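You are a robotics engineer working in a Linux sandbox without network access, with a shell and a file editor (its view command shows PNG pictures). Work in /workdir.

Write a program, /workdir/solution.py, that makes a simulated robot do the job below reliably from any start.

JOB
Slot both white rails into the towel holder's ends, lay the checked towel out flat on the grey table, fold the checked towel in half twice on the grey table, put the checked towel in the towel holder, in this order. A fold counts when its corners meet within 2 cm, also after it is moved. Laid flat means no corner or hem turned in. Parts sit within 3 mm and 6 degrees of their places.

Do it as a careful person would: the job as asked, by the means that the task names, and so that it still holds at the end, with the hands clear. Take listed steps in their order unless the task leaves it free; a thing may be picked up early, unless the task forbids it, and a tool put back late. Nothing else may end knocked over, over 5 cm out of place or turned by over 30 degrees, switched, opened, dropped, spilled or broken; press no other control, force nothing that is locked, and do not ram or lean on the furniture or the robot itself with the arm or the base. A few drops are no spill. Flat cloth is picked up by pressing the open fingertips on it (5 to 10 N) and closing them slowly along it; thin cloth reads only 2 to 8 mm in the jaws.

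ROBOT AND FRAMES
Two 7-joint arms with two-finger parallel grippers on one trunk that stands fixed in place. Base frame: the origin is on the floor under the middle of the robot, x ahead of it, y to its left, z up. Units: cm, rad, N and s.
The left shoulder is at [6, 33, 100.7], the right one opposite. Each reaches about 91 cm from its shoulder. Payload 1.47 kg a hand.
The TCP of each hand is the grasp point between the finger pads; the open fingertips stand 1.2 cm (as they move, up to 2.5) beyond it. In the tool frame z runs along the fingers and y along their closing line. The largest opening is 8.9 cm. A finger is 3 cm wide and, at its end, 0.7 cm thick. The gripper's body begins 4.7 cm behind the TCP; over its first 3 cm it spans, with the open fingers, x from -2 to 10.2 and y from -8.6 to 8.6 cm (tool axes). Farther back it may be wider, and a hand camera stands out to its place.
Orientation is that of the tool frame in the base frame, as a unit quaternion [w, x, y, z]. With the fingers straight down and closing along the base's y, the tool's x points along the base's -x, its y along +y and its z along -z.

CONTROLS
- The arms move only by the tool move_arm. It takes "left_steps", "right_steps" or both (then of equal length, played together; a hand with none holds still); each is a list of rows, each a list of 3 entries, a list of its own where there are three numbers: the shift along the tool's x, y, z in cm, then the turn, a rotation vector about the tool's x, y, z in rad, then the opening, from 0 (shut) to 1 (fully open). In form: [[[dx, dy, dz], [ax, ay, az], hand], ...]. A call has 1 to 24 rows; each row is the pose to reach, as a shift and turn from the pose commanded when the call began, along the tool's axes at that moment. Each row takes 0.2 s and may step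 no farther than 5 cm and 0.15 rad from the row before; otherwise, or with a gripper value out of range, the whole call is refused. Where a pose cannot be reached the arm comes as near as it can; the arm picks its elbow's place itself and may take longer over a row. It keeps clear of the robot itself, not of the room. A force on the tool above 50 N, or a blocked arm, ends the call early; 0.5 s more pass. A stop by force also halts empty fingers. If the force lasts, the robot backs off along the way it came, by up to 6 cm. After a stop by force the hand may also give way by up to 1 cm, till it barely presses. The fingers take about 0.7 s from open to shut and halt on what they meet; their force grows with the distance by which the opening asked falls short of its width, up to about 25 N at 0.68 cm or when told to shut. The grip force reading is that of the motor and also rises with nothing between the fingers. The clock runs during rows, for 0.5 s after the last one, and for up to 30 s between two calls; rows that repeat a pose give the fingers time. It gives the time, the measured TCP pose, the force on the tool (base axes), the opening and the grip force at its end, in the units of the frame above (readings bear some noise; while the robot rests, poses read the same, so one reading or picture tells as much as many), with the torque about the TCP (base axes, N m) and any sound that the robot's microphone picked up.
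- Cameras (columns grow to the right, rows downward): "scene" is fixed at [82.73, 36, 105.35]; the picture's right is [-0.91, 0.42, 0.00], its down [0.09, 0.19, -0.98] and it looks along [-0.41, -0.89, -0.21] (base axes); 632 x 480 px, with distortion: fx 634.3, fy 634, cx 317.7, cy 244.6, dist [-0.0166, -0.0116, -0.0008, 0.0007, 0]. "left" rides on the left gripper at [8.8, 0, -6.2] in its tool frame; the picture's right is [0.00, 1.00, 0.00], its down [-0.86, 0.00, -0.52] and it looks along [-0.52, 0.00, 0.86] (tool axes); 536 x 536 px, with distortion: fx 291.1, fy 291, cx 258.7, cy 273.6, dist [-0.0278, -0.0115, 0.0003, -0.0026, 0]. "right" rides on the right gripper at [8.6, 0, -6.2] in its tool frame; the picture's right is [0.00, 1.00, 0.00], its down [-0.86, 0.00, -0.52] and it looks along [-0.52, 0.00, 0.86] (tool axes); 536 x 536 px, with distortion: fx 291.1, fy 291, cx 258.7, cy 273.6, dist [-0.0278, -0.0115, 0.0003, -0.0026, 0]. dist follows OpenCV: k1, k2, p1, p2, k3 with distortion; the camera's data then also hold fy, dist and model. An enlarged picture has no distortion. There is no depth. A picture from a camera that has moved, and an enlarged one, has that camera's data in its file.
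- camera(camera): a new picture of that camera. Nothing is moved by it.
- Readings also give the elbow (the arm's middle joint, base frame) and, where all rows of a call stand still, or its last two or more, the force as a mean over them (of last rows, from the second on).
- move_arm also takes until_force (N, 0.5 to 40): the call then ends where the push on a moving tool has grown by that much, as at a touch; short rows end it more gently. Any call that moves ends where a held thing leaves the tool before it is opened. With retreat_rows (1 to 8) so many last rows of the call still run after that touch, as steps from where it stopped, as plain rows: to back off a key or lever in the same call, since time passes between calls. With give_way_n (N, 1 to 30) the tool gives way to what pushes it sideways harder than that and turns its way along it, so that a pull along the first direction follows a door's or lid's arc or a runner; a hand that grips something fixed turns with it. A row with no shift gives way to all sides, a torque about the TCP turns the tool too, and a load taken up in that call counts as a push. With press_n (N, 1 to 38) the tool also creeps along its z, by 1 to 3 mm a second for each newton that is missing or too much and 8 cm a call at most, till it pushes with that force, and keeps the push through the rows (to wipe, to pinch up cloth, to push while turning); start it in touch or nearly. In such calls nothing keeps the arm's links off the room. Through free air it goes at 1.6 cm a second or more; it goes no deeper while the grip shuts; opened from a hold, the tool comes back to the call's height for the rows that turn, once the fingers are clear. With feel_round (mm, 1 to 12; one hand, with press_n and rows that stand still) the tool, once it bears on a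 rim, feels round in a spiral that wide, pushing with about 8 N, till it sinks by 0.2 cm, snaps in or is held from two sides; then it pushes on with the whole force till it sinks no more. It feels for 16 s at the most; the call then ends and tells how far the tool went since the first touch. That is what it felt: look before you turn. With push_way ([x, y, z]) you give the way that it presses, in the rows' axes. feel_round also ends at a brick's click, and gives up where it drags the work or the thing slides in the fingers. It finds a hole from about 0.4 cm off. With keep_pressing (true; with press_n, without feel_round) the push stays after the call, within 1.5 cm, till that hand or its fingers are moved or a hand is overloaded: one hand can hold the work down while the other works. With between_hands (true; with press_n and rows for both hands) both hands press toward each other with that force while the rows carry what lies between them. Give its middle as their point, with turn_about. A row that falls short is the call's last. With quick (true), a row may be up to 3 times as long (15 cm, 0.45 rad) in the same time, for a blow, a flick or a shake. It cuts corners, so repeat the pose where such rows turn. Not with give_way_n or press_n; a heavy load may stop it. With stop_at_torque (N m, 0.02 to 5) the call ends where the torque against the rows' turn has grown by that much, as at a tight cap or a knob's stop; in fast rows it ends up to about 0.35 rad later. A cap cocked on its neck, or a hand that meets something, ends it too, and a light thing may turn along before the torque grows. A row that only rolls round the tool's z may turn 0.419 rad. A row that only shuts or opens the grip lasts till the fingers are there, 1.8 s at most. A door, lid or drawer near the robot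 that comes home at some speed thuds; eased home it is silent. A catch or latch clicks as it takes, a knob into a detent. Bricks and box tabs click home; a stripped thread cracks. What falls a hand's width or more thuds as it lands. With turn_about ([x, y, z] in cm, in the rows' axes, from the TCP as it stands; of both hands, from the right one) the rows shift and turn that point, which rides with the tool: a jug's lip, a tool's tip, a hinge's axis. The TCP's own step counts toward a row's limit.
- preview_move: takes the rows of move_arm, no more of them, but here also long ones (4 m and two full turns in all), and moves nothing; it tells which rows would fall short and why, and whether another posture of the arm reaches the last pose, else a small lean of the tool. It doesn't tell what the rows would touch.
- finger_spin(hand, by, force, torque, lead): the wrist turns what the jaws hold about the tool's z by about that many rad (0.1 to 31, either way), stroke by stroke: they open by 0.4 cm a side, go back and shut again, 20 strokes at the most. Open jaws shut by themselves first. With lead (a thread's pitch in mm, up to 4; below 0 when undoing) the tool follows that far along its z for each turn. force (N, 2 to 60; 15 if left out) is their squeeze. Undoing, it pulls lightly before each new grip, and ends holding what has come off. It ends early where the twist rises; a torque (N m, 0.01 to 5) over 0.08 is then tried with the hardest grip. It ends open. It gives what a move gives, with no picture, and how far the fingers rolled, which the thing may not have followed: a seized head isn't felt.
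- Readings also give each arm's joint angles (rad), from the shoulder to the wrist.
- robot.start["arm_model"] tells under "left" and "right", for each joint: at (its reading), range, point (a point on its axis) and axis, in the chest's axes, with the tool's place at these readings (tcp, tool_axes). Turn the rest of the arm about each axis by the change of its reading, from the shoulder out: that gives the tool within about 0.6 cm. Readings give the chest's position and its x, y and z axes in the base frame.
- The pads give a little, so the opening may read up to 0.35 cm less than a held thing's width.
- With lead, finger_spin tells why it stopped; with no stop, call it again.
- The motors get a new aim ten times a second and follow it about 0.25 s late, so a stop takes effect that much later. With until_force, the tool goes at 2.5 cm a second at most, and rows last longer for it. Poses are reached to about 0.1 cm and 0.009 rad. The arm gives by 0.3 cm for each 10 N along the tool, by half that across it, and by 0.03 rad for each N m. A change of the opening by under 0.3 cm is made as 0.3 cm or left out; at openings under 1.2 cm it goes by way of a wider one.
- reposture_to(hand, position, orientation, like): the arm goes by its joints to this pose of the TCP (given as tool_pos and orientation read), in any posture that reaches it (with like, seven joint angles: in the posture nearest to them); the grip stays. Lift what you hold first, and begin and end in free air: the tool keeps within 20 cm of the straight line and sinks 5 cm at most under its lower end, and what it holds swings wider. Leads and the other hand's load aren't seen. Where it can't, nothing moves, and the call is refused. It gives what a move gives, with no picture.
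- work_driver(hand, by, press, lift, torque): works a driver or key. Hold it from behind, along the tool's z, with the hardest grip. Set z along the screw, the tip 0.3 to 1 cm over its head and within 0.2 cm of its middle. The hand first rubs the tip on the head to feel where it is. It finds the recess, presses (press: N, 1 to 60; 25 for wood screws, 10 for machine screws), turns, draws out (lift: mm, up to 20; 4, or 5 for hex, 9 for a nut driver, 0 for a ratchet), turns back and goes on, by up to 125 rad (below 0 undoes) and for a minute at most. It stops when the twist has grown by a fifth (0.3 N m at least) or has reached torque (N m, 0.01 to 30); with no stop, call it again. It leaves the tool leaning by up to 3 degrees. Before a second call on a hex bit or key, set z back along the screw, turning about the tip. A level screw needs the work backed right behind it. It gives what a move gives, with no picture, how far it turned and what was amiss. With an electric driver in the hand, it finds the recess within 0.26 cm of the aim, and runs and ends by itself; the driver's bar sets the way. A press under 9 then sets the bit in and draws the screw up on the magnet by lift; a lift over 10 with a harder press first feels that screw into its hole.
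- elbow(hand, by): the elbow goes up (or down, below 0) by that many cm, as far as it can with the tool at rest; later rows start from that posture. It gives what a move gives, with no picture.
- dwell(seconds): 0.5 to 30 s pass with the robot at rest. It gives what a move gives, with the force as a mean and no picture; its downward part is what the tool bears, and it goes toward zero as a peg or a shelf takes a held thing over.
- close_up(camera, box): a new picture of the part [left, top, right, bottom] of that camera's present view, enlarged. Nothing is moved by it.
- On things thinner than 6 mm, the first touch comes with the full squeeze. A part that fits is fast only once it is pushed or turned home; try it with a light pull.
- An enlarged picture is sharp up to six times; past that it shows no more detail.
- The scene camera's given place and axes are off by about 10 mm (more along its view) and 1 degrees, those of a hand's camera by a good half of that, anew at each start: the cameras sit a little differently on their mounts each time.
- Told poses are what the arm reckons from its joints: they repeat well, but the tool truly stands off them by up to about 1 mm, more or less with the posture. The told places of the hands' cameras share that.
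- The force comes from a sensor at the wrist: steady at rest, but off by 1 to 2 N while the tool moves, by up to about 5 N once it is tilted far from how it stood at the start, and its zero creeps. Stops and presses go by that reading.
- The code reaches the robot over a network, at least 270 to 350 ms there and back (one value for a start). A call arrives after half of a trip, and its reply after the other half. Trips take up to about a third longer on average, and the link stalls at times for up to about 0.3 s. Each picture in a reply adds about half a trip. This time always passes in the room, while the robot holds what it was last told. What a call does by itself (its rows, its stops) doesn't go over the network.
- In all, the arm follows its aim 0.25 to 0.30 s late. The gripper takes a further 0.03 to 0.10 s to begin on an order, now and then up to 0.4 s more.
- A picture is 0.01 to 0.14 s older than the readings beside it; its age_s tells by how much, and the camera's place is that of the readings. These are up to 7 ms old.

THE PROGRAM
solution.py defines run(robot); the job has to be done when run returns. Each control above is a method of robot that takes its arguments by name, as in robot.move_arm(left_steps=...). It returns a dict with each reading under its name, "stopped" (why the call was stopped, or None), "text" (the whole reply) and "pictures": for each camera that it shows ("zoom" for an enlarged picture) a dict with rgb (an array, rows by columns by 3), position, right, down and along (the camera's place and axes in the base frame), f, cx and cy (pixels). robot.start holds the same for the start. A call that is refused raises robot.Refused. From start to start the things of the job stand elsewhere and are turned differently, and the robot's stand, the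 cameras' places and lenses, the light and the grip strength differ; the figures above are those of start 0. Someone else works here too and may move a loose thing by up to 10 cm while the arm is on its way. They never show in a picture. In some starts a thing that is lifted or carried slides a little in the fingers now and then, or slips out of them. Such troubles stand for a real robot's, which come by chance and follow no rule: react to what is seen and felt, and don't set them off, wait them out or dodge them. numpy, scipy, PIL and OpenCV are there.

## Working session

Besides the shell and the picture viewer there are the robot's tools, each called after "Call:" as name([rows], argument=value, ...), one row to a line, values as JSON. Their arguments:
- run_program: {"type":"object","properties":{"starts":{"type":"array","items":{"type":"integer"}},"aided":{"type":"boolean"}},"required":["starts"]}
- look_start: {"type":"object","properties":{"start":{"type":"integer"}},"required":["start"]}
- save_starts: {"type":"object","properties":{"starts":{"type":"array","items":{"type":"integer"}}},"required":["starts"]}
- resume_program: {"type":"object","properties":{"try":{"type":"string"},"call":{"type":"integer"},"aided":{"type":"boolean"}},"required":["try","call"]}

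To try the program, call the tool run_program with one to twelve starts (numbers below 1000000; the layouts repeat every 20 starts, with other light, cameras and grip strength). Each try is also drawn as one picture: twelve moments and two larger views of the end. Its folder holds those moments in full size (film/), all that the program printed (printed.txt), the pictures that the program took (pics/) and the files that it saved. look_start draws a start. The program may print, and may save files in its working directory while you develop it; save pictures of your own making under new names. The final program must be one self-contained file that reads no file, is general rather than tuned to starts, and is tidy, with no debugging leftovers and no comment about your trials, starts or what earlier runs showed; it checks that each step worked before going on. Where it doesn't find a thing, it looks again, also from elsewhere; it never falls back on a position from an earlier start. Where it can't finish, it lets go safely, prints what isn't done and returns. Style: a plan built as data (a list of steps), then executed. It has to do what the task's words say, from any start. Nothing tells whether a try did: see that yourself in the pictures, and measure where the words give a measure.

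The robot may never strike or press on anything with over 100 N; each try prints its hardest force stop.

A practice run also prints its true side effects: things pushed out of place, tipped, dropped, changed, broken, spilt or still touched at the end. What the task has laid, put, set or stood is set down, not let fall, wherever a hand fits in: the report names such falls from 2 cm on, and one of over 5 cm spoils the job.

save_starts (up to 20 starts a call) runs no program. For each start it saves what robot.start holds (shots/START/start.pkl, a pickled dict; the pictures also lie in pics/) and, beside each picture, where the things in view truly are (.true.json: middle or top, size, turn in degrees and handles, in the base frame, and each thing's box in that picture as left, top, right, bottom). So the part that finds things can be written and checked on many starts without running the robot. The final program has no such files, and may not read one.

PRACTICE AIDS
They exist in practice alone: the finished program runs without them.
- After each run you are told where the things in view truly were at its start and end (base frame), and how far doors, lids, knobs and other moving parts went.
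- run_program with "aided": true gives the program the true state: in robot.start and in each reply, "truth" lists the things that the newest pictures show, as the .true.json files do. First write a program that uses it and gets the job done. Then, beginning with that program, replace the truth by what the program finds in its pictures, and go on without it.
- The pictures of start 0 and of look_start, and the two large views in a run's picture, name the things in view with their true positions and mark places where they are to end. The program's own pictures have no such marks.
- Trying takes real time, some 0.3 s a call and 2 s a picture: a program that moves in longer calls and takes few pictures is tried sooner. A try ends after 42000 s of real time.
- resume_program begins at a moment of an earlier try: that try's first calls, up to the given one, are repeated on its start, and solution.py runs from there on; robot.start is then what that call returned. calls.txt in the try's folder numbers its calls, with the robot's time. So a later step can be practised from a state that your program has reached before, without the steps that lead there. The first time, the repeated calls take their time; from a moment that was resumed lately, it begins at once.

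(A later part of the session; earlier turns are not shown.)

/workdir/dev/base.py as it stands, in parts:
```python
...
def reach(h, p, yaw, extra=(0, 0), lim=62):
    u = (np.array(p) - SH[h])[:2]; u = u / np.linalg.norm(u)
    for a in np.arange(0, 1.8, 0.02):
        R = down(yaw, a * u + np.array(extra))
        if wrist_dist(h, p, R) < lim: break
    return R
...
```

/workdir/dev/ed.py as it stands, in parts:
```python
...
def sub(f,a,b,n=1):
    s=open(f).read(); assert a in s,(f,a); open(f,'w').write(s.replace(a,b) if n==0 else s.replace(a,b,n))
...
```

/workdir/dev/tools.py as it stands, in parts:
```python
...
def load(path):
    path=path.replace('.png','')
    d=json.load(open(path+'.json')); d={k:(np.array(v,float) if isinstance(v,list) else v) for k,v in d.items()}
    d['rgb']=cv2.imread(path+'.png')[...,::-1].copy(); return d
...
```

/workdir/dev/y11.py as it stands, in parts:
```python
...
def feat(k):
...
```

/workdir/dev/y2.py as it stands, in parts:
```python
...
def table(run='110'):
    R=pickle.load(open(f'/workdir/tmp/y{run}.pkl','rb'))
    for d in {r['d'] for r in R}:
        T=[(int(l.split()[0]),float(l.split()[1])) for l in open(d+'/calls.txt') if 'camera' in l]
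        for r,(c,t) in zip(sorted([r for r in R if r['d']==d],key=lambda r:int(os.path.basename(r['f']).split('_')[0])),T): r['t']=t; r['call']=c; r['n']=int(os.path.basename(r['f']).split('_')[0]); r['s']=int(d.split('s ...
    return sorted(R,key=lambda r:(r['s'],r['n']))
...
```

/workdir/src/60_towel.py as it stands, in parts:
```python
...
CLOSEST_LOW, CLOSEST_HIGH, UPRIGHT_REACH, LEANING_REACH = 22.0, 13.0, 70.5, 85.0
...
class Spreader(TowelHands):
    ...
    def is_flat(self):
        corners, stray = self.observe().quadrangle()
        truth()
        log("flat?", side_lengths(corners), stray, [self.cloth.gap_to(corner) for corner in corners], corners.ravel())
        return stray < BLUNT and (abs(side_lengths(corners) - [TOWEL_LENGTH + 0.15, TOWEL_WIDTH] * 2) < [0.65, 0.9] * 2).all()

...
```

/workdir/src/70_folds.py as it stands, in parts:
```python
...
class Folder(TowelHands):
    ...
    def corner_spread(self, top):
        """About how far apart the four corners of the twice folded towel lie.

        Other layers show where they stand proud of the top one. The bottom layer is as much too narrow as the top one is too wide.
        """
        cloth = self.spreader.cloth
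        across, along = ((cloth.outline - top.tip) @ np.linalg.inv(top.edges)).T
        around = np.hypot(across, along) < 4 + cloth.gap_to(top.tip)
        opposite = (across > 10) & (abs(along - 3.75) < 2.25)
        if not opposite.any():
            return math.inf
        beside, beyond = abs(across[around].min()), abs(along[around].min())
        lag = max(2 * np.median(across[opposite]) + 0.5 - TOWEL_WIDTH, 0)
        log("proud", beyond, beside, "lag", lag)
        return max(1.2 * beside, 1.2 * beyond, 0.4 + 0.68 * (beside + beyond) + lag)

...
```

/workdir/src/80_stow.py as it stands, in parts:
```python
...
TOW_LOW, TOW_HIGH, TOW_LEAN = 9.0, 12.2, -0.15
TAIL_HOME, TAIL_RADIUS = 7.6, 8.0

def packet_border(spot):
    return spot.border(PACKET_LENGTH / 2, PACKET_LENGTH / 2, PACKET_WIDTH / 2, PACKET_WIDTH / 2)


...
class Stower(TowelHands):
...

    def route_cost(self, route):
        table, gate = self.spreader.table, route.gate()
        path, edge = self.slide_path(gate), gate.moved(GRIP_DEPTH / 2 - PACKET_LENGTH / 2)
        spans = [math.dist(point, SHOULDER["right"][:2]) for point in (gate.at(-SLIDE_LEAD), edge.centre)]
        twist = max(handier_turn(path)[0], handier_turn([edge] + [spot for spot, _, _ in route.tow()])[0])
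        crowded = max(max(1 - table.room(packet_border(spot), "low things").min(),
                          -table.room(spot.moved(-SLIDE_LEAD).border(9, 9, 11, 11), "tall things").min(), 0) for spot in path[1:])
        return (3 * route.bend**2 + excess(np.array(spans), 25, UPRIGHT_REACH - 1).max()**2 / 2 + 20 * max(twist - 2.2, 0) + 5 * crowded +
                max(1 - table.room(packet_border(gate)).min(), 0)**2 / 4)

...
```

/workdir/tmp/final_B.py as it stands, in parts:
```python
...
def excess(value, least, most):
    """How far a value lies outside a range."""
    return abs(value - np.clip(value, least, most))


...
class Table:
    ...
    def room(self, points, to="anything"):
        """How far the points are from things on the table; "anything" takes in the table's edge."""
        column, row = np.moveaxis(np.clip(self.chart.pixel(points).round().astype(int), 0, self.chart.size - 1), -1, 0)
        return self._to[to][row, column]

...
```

```bash
cd /workdir; sed -n 300,560p src/60_towel.py; cat dev/y11.py
```

```text
        spot, way = self.lane.moved(self.nearest(-21, 11, CLOSEST_LOW) + 17), -1 if self.hem_near else 1

        def next_corner():
            corners = self.glance(spot.at(2 * way, 3), 30).corners()
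            log("flaps", [(np.round(spot.locate(c.tip), 1), c.flaw) for c in corners[:5]])
            found = [corner for corner in corners if corner.flaw < 4 and math.dist(spot.locate(corner.tip) * np.array([0.7, 1]), (way, 9)) < 8.5]
            if not found and corners and corners[0].flaw < 1:
                self.move({"left": self.arms.shifted("left", [0, 0, TABLE_Z + 2 - self.arms.fingertips("left")[2]])}, step=2)
                self.release(["left"])
                self.hems = heading(spot.angle + 0.6 * way)
            return found

        self.half = self.tauten(spot.moved(-2))
        if self.half > TOWEL_WIDTH / 2:
            self.lay_flaps(spot, way)
            self.pinch_corner("right", next_corner, "no corner lies next to the held one")
            self.half = self.tauten(spot.moved(-2))
        if excess(self.half, TOWEL_WIDTH / 2 - 7, TOWEL_WIDTH / 2):
            raise Trouble("the corners in hand do not end one hem")

    def hang(self):
        """Lifts the towel clear by both hands and swings it out."""
        self.move(self.abreast(self.nearest(-24, self.half, CLOSEST_LOW) + 14, self.half, HEM_DROP + 2), step=3, rest=1)
        self.swing(-14 * heading(self.lane.angle))

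    def lay_back(self):
        """Lays the towel down toward the robot, so that its free hem lies open; the rest piles up at the lane's near end."""
        half, lane = self.half, self.lane
        self.hang()
        start = self.farthest(half, 73)
        run = min(start - 20 - self.nearest(-26, half, CLOSEST_LOW), 36)
        path = [(start - 20, 38), (start - 20 - run, 38 - run), (start - 20 - run + min(36 - run, 6), 2)]
        self.move(self.abreast(start, half, HEM_DROP), step=2.5, rest=3)
        self.arms.settle()
        self.move(*[self.abreast(ahead, half, height) for ahead, height in path], step=2.5)
        self.release(HANDS)
        self.where, self.hems = lane.at(start - 17 - run / 2), left_of(heading(lane.angle))

    def drag(self, spot, half, distance):
        """Presses the closed fingertips on the cloth beside a spot, and draws it so far ahead."""
        def over(ahead, height, wider=0):
            return self.pair(spot.moved(ahead), half + wider, height)

        if max(self.distances(spot.moved(max(distance, 0)), half)) > LEANING_REACH:
            raise Missed("the towel cannot be drawn so far")
        self.turns = dict(CAMERAS_INWARD)
        self.arms.go(over(-5, 20, 3), over(0, 7), rest=1)
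        self.descend(over(0, 0.4))
        self.arms.go(*[over(ahead, 0.1) for ahead in [0, 0, *np.linspace(0, distance, min(8 + round(abs(distance)), 22))]], press_n=PRESS)
        log("dragged", [(hand, self.arms.fingertips(hand), self.arms.force(hand), self.arms.here(hand).lean) for hand in HANDS])
        self.raise_hands(HANDS)
        self.where = self.where + distance * heading(spot.angle)

    def farthest(self, half, reach):
        """The last place along the lane that keeps both hands within this reach of their shoulders."""
        return max(ahead for ahead in range(-20, 27) if max(self.distances(self.lane.moved(ahead), half)) < reach)

    def lay_away(self, aside):
        """Lays the towel down away from the robot, and undoes the pinches by opening the jaws while they press.

        aside is how far the middle between the hands lies to the left of the towel's.
        """
        def at(ahead, height, lean=0.0):
            return self.pair(self.lane.moved(ahead, aside), self.half, height, lean)

        start = self.nearest(-33, self.half, CLOSEST_HIGH)
        end = min(self.farthest(self.half, UPRIGHT_REACH - 2), max(start + 47, 15))
        self.move(at(start, 45), step=2, rest=3)
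        self.move(at(start + 2, 42), at(start + 14, 36.5), at(end - 1, 3.2, 0.6), step=2.5)
        self.arms.holding.clear()
        self.arms.go(at(end - 1.6, 0.6, 0.6), at(end, 0.5, 0.45), at(end, 0.4), step=0.8)
        self.unpinch(HANDS, PINCH_GAP + 0.5)
        self.where = self.lane.at(end - 19)

    def inset(self, cloth, hem, hand):
        """How far from the towel's side a hand pinches the hem: farther in if that corner is turned in or lies by something."""
        corner = hem.moved(0, SIDE[hand] * TOWEL_WIDTH / 2)
        for inset in PINCH_INSET + np.array([0, 2.7, 4.7])[int(cloth.gap_to(corner.centre) > 1.2):]:
            if self.table.room(corner.moved(-PINCH_DEPTH, -SIDE[hand] * inset).border(4, 4, 1.5, 1.5), "low things").min() > 0.9:
                break
        return inset

    def take_far_hem(self):
        """Lifts the towel by its far hem; gives how far the middle between the hands lies to the left of the hem's.

        A hem beyond the upright hands' reach is drawn nearer first.
        """
        for _ in range(4):
            hem = self.cloth.hem_toward(heading(self.lane.angle))
            if hem is None:
                raise Trouble("the towel's far hem does not lie open")
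            insets = {hand: self.inset(self.cloth, hem, hand) for hand in HANDS}
            aside = (insets["right"] - insets["left"]) / 2
            spot, half = hem.moved(-PINCH_DEPTH, aside), (TOWEL_WIDTH - sum(insets.values())) / 2
            self.half, self.turns = half - 0.2, dict(CAMERAS_INWARD)
            beyond = max(self.distances(spot, half)) - UPRIGHT_REACH
            log("relay", hem.centre, hem.angle, insets, beyond)
            if beyond > 0:
                self.drag(hem.moved(-15), DRAG_HALF - 1.5, -1.1 * beyond - 3)
            else:
                self.arms.go(self.pair(spot.moved(-5), half + 2, 20, gap=PINCH_GAP))
                with contextlib.suppress(Missed):
                    self.pinch({hand: (spot.at(0, SIDE[hand] * half), spot.angle + self.turns[hand]) for hand in HANDS}, PINCH_GAP)
                    self.move(self.pair(spot.moved(-5), self.half, 12), step=3)
                    return aside
            self.observe()
        raise Trouble("the towel's far hem cannot be pinched")

    def relay(self):
        """Takes the towel by its far hem and lays it out."""
        aside = self.take_far_hem()
        self.hang()
        self.lay_away(aside)

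    def turn_over(self):
        """Lays the towel down on its other face, so that what was tucked under comes to lie on top."""
        log("turn over")
        self.ears = [2 * self.lane.angle + PI - spot.angle for spot in self.blunt_corners()]
        self.take_far_hem()
        self.lay_back()

    def far_hem(self):
        """The middle of the laid towel's far hem, facing outward, and how far a part of that hem lags behind."""
        cloth = self.cloth
        right, left = sorted(sorted(cloth.quadrangle()[0], key=lambda corner: self.lane.locate(corner)[0])[2:],
                             key=lambda corner: self.lane.locate(corner)[1])
        hem = Spot((left + right) / 2, angle_of(left - right) - PI / 2)
        right, *between, left = (cloth.outline[np.argsort(np.linalg.norm(cloth.outline - hem.at(0, aside), axis=1))[:20]].mean(0)
                                 for aside in np.linspace(-DRAG_HALF, DRAG_HALF, 9))
        hem = Spot((left + right) / 2, angle_of(left - right) - PI / 2)
        if math.cos(hem.angle - self.lane.angle) < 0.9:
            raise Missed("the towel lies askew")
        log("far hem", hem.centre, hem.angle, np.linalg.norm(left - right), [hem.locate(point)[0] for point in between])
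        return hem, -min(hem.locate(point)[0] for point in between)

    def smooth(self):
        """Draws the towel straight, and to the middle of the lane, by the very edge of its far hem."""
        hem = self.far_hem()[0]
        slack = TOWEL_LENGTH - side_lengths(self.cloth.quadrangle()[0])[::2].min()
        short = TOWEL_LENGTH / 2 - self.lane.locate(hem.centre)[0]
        log("smooth", slack, short)
        self.drag(hem.moved(-0.8), DRAG_HALF, np.clip(max(short, slack + 2), 3, 16))

    def uncurl(self):
        """If a part of the far hem stands up, draws the towel back, so that it falls over outward."""
        hem, lag = self.far_hem()
        if lag > 0.55:
            self.drag(hem.moved(-15), DRAG_HALF - 1.5, -4.5)
        else:
            self.smooth()

    def turn_out(self, spot, run):
        """Passes a fingertip outward closely over a corner, which lays over a tip that is turned in on top.

        If that tip still stands, the jaws take it and peel the corner back by it, which bends it the other way.
        A corner is left alone where the hand would have to lean far, or would come near something tall.
        """
        def cramp(hand, yaw):
            lean = np.linalg.norm(fingertips_at(hand, at_height(spot.centre, TABLE_Z), yaw).lean)
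            room = self.table.room(Spot(spot.centre, yaw).border(10.5, 4, 7.5, 7.5), "tall things").min()
            return max(35 * lean - min(room + 1, 12), 0)

        def cost(hand, yaw):
            return (10 * cramp(hand, yaw) + excess(math.dist(spot.centre, SHOULDER[hand][:2]), 30, UPRIGHT_REACH - 5) +
                    abs(nearest_turn(yaw - easy_yaw(hand, spot.centre), 0, 2 * PI)))

        hand, yaw = min(itertools.product(HANDS, (spot.angle + PI / 2, spot.angle - PI / 2)), key=lambda way: cost(*way))
        log("cramp", hand, spot.centre, cramp(hand, yaw))
        if cramp(hand, yaw):
            return

        def over(inward, height, gap=0.0):
            return {hand: fingertips_at(hand, at_height(spot.at(-inward), TABLE_Z + height), yaw, gap)}

        self.arms.park([HANDS[hand == "left"]])
        with contextlib.suppress(OutOfReach):
            self.arms.go(over(run, 15), over(run, 5))
            self.descend(over(run, 0.7))
            log("flick", hand, spot.centre, run, self.arms.fingertips(hand), self.arms.here(hand).lean)
            self.arms.go(over(0.6, 0.7), step=0.6, until_force=5)
            self.arms.go(over(0.6, 2.5), over(EAR, 2.5, 3.5), rest=2)
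            self.descend(over(EAR, 0.35, 3.5))
            self.arms.go(*[over(EAR, 0.35, gap) for gap in (2.8, 2.1, 1.4, 0.0)], rest=2)
            log("ear", self.arms.fingertips(hand), self.arms.width(hand))
            if self.arms.width(hand) > 0.05:
                self.arms.go(*[over(*stage) for stage in PEEL], step=2, rest=1)
                log("peeled", self.arms.width(hand))
        self.release([hand])

    def blunt_corners(self):
        """Those corners of the laid towel that look blunt or are known to be bent, each facing outward."""
        corners = self.cloth.quadrangle()[0]
        spots = [Spot(corner, angle_of(unit(corner - before) + unit(corner - after)))
                 for corner, before, after in zip(corners, np.roll(corners, 1, 0), np.roll(corners, -1, 0))]
        return [spot for spot in spots
                if BLUNT - 0.1 < self.cloth.gap_to(spot.centre) < 5 or any(math.cos(spot.angle - way) > 0.8 for way in self.ears)]

    def touch_up(self, otherwise):
        """Turns out the blunt corners; if there are none, it uses the other remedy."""
        spots, self.ears = self.blunt_corners(), []
        for spot in spots:
            self.turn_out(spot, 2.5 + 2 * self.cloth.gap_to(spot.centre))
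        if not spots:
            otherwise()

    def is_flat(self):
        corners, stray = self.observe().quadrangle()
        truth()
        log("flat?", side_lengths(corners), stray, [self.cloth.gap_to(corner) for corner in corners], corners.ravel())
        return stray < BLUNT and (abs(side_lengths(corners) - [TOWEL_LENGTH + 0.15, TOWEL_WIDTH] * 2) < [0.65, 0.9] * 2).all()

    def lay_flat(self):
        """Lays the towel down and smooths it, again and again, till it is seen to be flat."""
        draws = [self.uncurl, self.smooth]
        remedies = ([self.relay, *draws, *[partial(self.touch_up, draw) for draw in draws], self.turn_over] * 3)[:-1]
        self.ears = []
        while not self.is_flat() or self.ears:
            if not remedies:
                raise Trouble("the towel does not come to lie flat")
            with contextlib.suppress(Missed):
                remedies.pop(0)()

    def string_out(self, hand):
        """Lays the towel that hangs from this hand along the lane, so that its lowest end lies open."""
        start = self.nearest(-27, 0, CLOSEST_LOW)
        end = max(ahead for ahead in range(-20, 21) if np.linalg.norm(self.lane.at(ahead) - SHOULDER[hand][:2]) < 82)
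        self.swing_by_corner(hand)
        self.move(self.tips(hand, self.lane.at(start), CORNER_DROP + 4), step=2.5, rest=3)
        self.move(*[self.tips(hand, self.lane.at(ahead), height)
                    for ahead, height in ((start + 2, CORNER_DROP), (start + 18, CORNER_DROP - 7), (end, 2.5))], step=2.5)
        self.strung_out, self.hems = True, None

    def put_down(self):
        """Frees the hands. If one still holds the towel, it first strings it out in the lane."""
        arms = self.arms
        keepers = [hand for hand in HANDS if hand in arms.holding and arms.width(hand) > EMPTY][:1]
        arms.holding = set(keepers)
        others = [hand for hand in HANDS if hand not in keepers]
        self.where, self.top_corner, self.turns = self.lane.centre, None, dict.fromkeys(HANDS, PI)
        with contextlib.suppress(OutOfReach):
            self.release(others)
        arms.park(others)
        for hand in keepers:
            with contextlib.suppress(Slipped, OutOfReach):
                self.string_out(hand)
            self.release([hand])
        arms.park(keepers)

    def keep_corner(self):
        """Frees the hands; but if the towel has only slipped from the right one, the left keeps its corner."""
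        arms = self.arms
        if arms.holding == set(HANDS) and arms.width("right") < EMPTY < arms.width("left"):
            self.release(["right"])
            arms.park(["right"])
        else:
            self.put_down()


from y7 import *
def feat(k):
    a=A[k]; fo,ok,g,outline=check(a); top=fo.spreader.top_corner; cloth=fo.spreader.cloth
    out=np.arange(-0.3,2.2,0.1)
    grid=top.tip+np.stack(np.meshgrid(np.arange(2,4,0.15),-out),-1)@top.edges
    light=np.median(cloth.at(cloth.tones[...,2],grid),axis=1); drop=light[:-4]-light[4:]
    hit=out[2:-2][(drop>0.16)&(drop==S.ndimage.maximum_filter1d(drop,5))]
    across,along=((cloth.outline-top.tip)@np.linalg.inv(top.edges)).T
    side=(abs(along-2.5)<1.5)&(across<5); end=(abs(across-3)<1.2)&(along<5); opp=(across>10)&(abs(along-3.75)<2.25)
    if not(side.any() and end.any() and opp.any()) or 'proud' not in g: return None
    f=g['folded']
    return dict(k=k,run=a['run'],kind=a['kind'],true=a['true'],est=g['spread'][0],white=g['spread'][2],beyond=g['proud'][0],beside=g['proud'][1],lag=g['proud'][3],hem=hit.max() if len(hit) else -0.1,bs=-np.median(across[side]),be=-np.median(along[end]),w=np.median(across[opp]),drop=drop)
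if __name__=='__main__':
    with mp.Pool(2) as P: F=[f for f in P.map(feat,range(len(A))) if f]
    pickle.dump(F,open('/workdir/tmp/feat.pkl','wb')); Q={r['k']:r for r in pickle.load(open('/workdir/tmp/locs.pkl','rb'))}
    for f in sorted(F,key=lambda f:f['true']):
        if f['kind']=='c3' and f['true']<4: print(f['run'],f['true'],'est %.1f | beyond %.1f be %.1f hem %.1f | beside %.1f bs %.1f | w %.2f lag %.1f'%tuple(f[x] for x in 'est beyond be hem beside bs w lag'.split()),Q[f['k']]['q'][3],Q[f['k']]['q'][1])
```

```bash
cd /workdir/dev; cat > y12.py <<'EOF'
import pickle, numpy as np
from scipy.optimize import least_squares
F=pickle.load(open('/workdir/tmp/feat.pkl','rb'))
import collections
print(collections.Counter(f['kind'] for f in F))
for kind in ('c2','c3'):
    G=[f for f in F if f['kind']==kind]
    print(kind,len(G))
    for f in sorted(G,key=lambda f:f['true']):
        if 1.6<=f['true']<3.2 or (f['true']<1.6 and f['est']>1.85):
            print(f['run'],'true %.1f est %.2f | beyond %.1f be %.1f hem %.1f | beside %.1f bs %.1f | w %.2f lag %.1f white %.1f'%tuple(f[x] for x in 'true est beyond be hem beside bs w lag white'.split()))
EOF
python3 y12.py
```

```text
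Counter({'c3': 44, 'c2': 42, 'sl': 35})
c2 42
094_start312 true 1.6 est 1.41 | beyond 0.2 be 0.1 hem 0.2 | beside 1.0 bs 0.8 | w 16.45 lag 0.2 white 0.0
094_start321 true 1.6 est 1.25 | beyond 0.2 be 0.2 hem -0.1 | beside 0.9 bs 0.7 | w 16.39 lag 0.1 white 0.0
105_start339 true 1.6 est 1.76 | beyond 0.1 be 0.0 hem 0.0 | beside 0.7 bs 0.6 | w 16.77 lag 0.8 white 0.0
102_start325 true 1.7 est 1.51 | beyond 0.0 be 0.0 hem -0.1 | beside 0.7 bs 0.7 | w 16.65 lag 0.6 white 0.0
102_start325 true 1.8 est 1.48 | beyond 0.1 be 0.0 hem -0.1 | beside 0.8 bs 0.8 | w 16.59 lag 0.5 white 0.0
102_start334 true 1.8 est 1.62 | beyond 0.2 be 0.1 hem 0.2 | beside 1.0 bs 0.9 | w 16.56 lag 0.4 white 0.0
102_start332 true 1.9 est 1.44 | beyond 0.1 be -0.0 hem -0.1 | beside 0.6 bs 0.5 | w 16.65 lag 0.6 white 0.0
105_start347 true 2.0 est 1.20 | beyond 0.0 be -0.1 hem -0.1 | beside 1.0 bs 1.0 | w 16.35 lag 0.0 white 0.0
091_start308 true 2.1 est 1.84 | beyond 0.5 be 0.4 hem -0.1 | beside 0.9 bs 0.8 | w 16.61 lag 0.5 white 0.0
105_start341 true 2.2 est 1.58 | beyond 0.1 be 0.0 hem 0.0 | beside 0.8 bs 0.8 | w 16.62 lag 0.5 white 0.0
102_start335 true 2.5 est 2.23 | beyond 0.3 be 0.2 hem 0.1 | beside 1.9 bs 1.8 | w 15.90 lag 0.0 white 0.0
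094_start320 true 2.8 est 2.12 | beyond 0.2 be -0.1 hem -0.1 | beside 1.8 bs 1.6 | w 16.49 lag 0.3 white 0.0
094_start312 true 3.0 est 1.46 | beyond 0.4 be 0.4 hem -0.1 | beside 1.1 bs 1.1 | w 16.21 lag 0.0 white 0.0
c3 44
091_start306 true 1.4 est 1.91 | beyond 0.4 be 0.3 hem 0.6 | beside 0.7 bs 0.6 | w 16.75 lag 0.8 white 0.4
094_start317 true 1.4 est 2.03 | beyond 0.5 be 0.4 hem 0.5 | beside 0.9 bs 0.8 | w 16.71 lag 0.7 white 0.0
105_start343 true 1.5 est 1.87 | beyond 0.2 be 0.2 hem 0.1 | beside 0.9 bs 0.8 | w 16.71 lag 0.7 white 0.0
112_start373 true 1.6 est 2.02 | beyond 0.4 be 0.3 hem 0.2 | beside 1.7 bs 1.5 | w 16.22 lag 0.0 white 0.0
091_start300 true 1.6 est 1.62 | beyond 0.2 be 0.1 hem 0.2 | beside 0.9 bs 0.8 | w 16.58 lag 0.5 white 4.4
112_start372 true 1.7 est 1.79 | beyond 0.7 be 0.6 hem 0.6 | beside 1.4 bs 1.3 | w 16.01 lag 0.0 white 0.0
091_start311 true 1.7 est 1.69 | beyond 0.3 be 0.2 hem 0.2 | beside 1.4 bs 1.4 | w 16.25 lag 0.0 white 0.0
105_start347 true 1.8 est 1.53 | beyond 0.2 be 0.2 hem 1.7 | beside 1.1 bs 1.1 | w 16.45 lag 0.2 white 0.0
111_start370 true 1.9 est 2.44 | beyond 1.0 be 0.3 hem 0.7 | beside 0.7 bs 0.6 | w 16.80 lag 0.9 white 0.0
102_start327 true 2.0 est 2.06 | beyond 0.6 be 0.5 hem 0.3 | beside 0.9 bs 0.8 | w 16.69 lag 0.7 white 0.0
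105_start339 true 2.0 est 2.13 | beyond 0.4 be 0.4 hem 0.2 | beside 0.8 bs 0.8 | w 16.79 lag 0.9 white 0.1
105_start342 true 2.0 est 2.13 | beyond 0.5 be 0.5 hem 0.9 | beside 0.7 bs 0.6 | w 16.82 lag 0.9 white 0.1
105_start341 true 2.1 est 1.75 | beyond 0.4 be 0.4 hem 0.7 | beside 0.8 bs 0.8 | w 16.60 lag 0.5 white 0.0
112_start378 true 2.2 est 2.02 | beyond 0.3 be 0.2 hem 0.3 | beside 1.2 bs 1.1 | w 16.68 lag 0.7 white 0.0
112_start382 true 2.2 est 1.91 | beyond 0.8 be 0.7 hem 1.1 | beside 0.9 bs 0.8 | w 16.53 lag 0.4 white 0.0
102_start334 true 2.2 est 2.55 | beyond 0.5 be 0.4 hem 0.6 | beside 1.2 bs 1.2 | w 16.85 lag 1.0 white 0.3
102_start332 true 2.5 est 2.10 | beyond 0.4 be 0.4 hem 0.9 | beside 0.4 bs 0.3 | w 16.92 lag 1.1 white 0.0
102_start330 true 2.7 est 2.73 | beyond 1.1 be 1.0 hem 1.0 | beside 1.2 bs 1.0 | w 16.72 lag 0.7 white 0.0
094_start320 true 2.8 est 3.12 | beyond 0.3 be 0.2 hem 0.3 | beside 2.1 bs 1.9 | w 16.90 lag 1.1 white 0.0
094_start323 true 2.8 est 2.81 | beyond 1.7 be 1.6 hem 1.7 | beside 0.7 bs 0.6 | w 16.76 lag 0.8 white 0.5
112_start379 true 2.9 est 2.50 | beyond 0.7 be 0.6 hem 0.8 | beside 0.9 bs 0.8 | w 16.85 lag 1.0 white 0.0
094_start313 true 3.1 est 2.68 | beyond 0.2 be 0.2 hem 0.2 | beside 2.0 bs 1.9 | w 16.76 lag 0.8 white 0.0
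```

```bash
cd /workdir/dev; cat > y13.py <<'EOF'
import pickle, numpy as np
F=pickle.load(open('/workdir/tmp/feat.pkl','rb'))
for kinds in (('c3',),('c2','sl'),('c2','sl','c3')):
    G=[f for f in F if f['kind'] in kinds and 1.0<=f['true']<3.2]
    y=np.array([f['true'] for f in G])
    for name,fe in (('old',lambda f:[1,f['beside'],f['beyond'],f['lag']]),('med',lambda f:[1,f['bs'],f['be'],f['lag']]),('hem',lambda f:[1,f['bs'],max(f['be'],min(f['hem'],f['be']+0.6) if f['hem']<f['be']+0.8 else 0),f['lag']])):
        X=np.array([fe(f) for f in G]); c=np.linalg.lstsq(X,y,rcond=None)[0]; p=X@c
        print(kinds,name,len(G),c.round(2),'rms %.2f'%np.sqrt(np.mean((p-y)**2)))
        if kinds==('c3',):
            o=np.argsort(p); print('   ',' '.join('%.2f:%.1f'%(p[i],y[i]) for i in o if 1.55<p[i]<2.5))
G=[f for f in F if f['kind']=='c3' and f['true']<3.2]
print(' '.join('%.2f:%.1f'%(f['est'],f['true']) for f in sorted(G,key=lambda f:f['est'])))
EOF
python3 y13.py
```

```text
('c3',) old 36 [0.21 0.75 0.61 1.08] rms 0.28
    1.59:1.4 1.63:2.1 1.64:1.7 1.67:1.4 1.69:1.6 1.71:1.4 1.76:2.2 1.78:1.5 1.80:1.4 1.92:1.4 1.94:2.2 1.95:2.0 2.00:2.5 2.03:2.0 2.04:2.0 2.30:1.9 2.40:2.9 2.48:2.2
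('c3',) med 36 [0.28 0.72 0.77 1.08] rms 0.27
    1.57:1.6 1.59:1.4 1.67:1.7 1.69:2.1 1.71:1.4 1.78:1.4 1.80:1.5 1.82:1.4 1.84:2.2 1.92:1.9 1.95:1.4 1.97:2.2 2.01:2.5 2.04:2.0 2.10:2.0 2.10:2.0 2.43:2.9
('c3',) hem 36 [0.26 0.76 0.61 1.03] rms 0.28
    1.57:1.6 1.59:1.4 1.60:1.7 1.70:1.4 1.75:1.5 1.80:2.1 1.90:1.4 1.92:1.4 1.93:2.0 1.94:2.2 1.99:2.2 2.00:2.0 2.00:1.4 2.05:1.9 2.19:2.5 2.24:2.0 2.38:2.9 2.43:2.7
('c2', 'sl') old 64 [0.14 1.38 0.44 0.65] rms 0.32
('c2', 'sl') med 64 [0.26 1.41 0.16 0.66] rms 0.33
('c2', 'sl') hem 64 [ 0.29  1.41 -0.02  0.63] rms 0.33
('c2', 'sl', 'c3') old 100 [0.4  0.94 0.41 0.73] rms 0.36
('c2', 'sl', 'c3') med 100 [0.49 0.93 0.4  0.76] rms 0.37
('c2', 'sl', 'c3') hem 100 [0.49 0.94 0.32 0.74] rms 0.37
1.26:1.2 1.35:1.4 1.37:1.4 1.41:1.1 1.42:1.1 1.45:1.3 1.46:1.1 1.48:1.1 1.53:1.8 1.55:1.5 1.59:1.4 1.62:1.6 1.65:1.2 1.69:1.7 1.70:1.4 1.75:2.1 1.79:1.7 1.81:1.4 1.82:1.4 1.87:1.5 1.91:1.4 1.91:2.2 2.02:1.6 2.02:2.2 2.03:1.4 2.06:2.0 2.10:2.5 2.13:2.0 2.13:2.0 2.44:1.9 2.50:2.9 2.55:2.2 2.68:3.1 2.73:2.7 2.81:2.8 3.12:2.8
```

```bash
cd /workdir
cat > tmp/e.py <<'EOF'
from ed import *
sub('src/80_stow.py','return (3 * route.bend**2 + excess','return (3 * (route.bend - BEST_BEND)**2 + excess')
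sub('src/80_stow.py','TAIL_HOME, TAIL_RADIUS = 7.6, 8.0','TAIL_HOME, TAIL_RADIUS, BEST_BEND = 7.6, 8.0, 0.65')
sub('src/80_stow.py','''        return (3 * (route.bend - BEST_BEND)**2 + excess(np.array(spans), 25, UPRIGHT_REACH - 1).max()**2 / 2 + 20 * max(twist - 2.2, 0) + 5 * crowded +
                max(1 - table.room(packet_border(gate)).min(), 0)**2 / 4)''','''        return (3 * (route.bend - BEST_BEND)**2 + excess(np.array(spans), 25, UPRIGHT_REACH - 1).max()**2 / 2 + 20 * max(twist - 2.2, 0) +
                5 * crowded + max(1 - table.room(packet_border(gate)).min(), 0)**2 / 4)''')
sub('src/80_stow.py','''    def route_cost(self, route):
''','''    def route_cost(self, route):
        """A route needs room and reach. A slight bend toward the towel's folded side keeps its layers together best."""
''')
sub('src/70_folds.py','0.4 + 0.68 * (beside + beyond) + lag','0.52 + 0.68 * (beside + beyond) + lag')
sub('src/60_towel.py','''    def is_flat(self):
''','''    def is_flat(self):
        """Whether the towel shows its whole outline. The more it has been handled, the more its creases may shorten it."""
''')
EOF
cat dev/ed.py; grep -n "TOWEL_LENGTH.*=" src/*.py | head -3
```

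```text
import os
os.chdir('/workdir')
def sub(f,a,b,n=1):
    s=open(f).read(); assert a in s,(f,a); open(f,'w').write(s.replace(a,b) if n==0 else s.replace(a,b,n))
def between(f,a,b,new):
    s=open(f).read(); i=s.index(a); j=s.index(b,i) if b else len(s); open(f,'w').write(s[:i]+new+s[j:])
src/50_cloth.py:3:TOWEL_LENGTH, TOWEL_WIDTH = 47.2, 33.2
```

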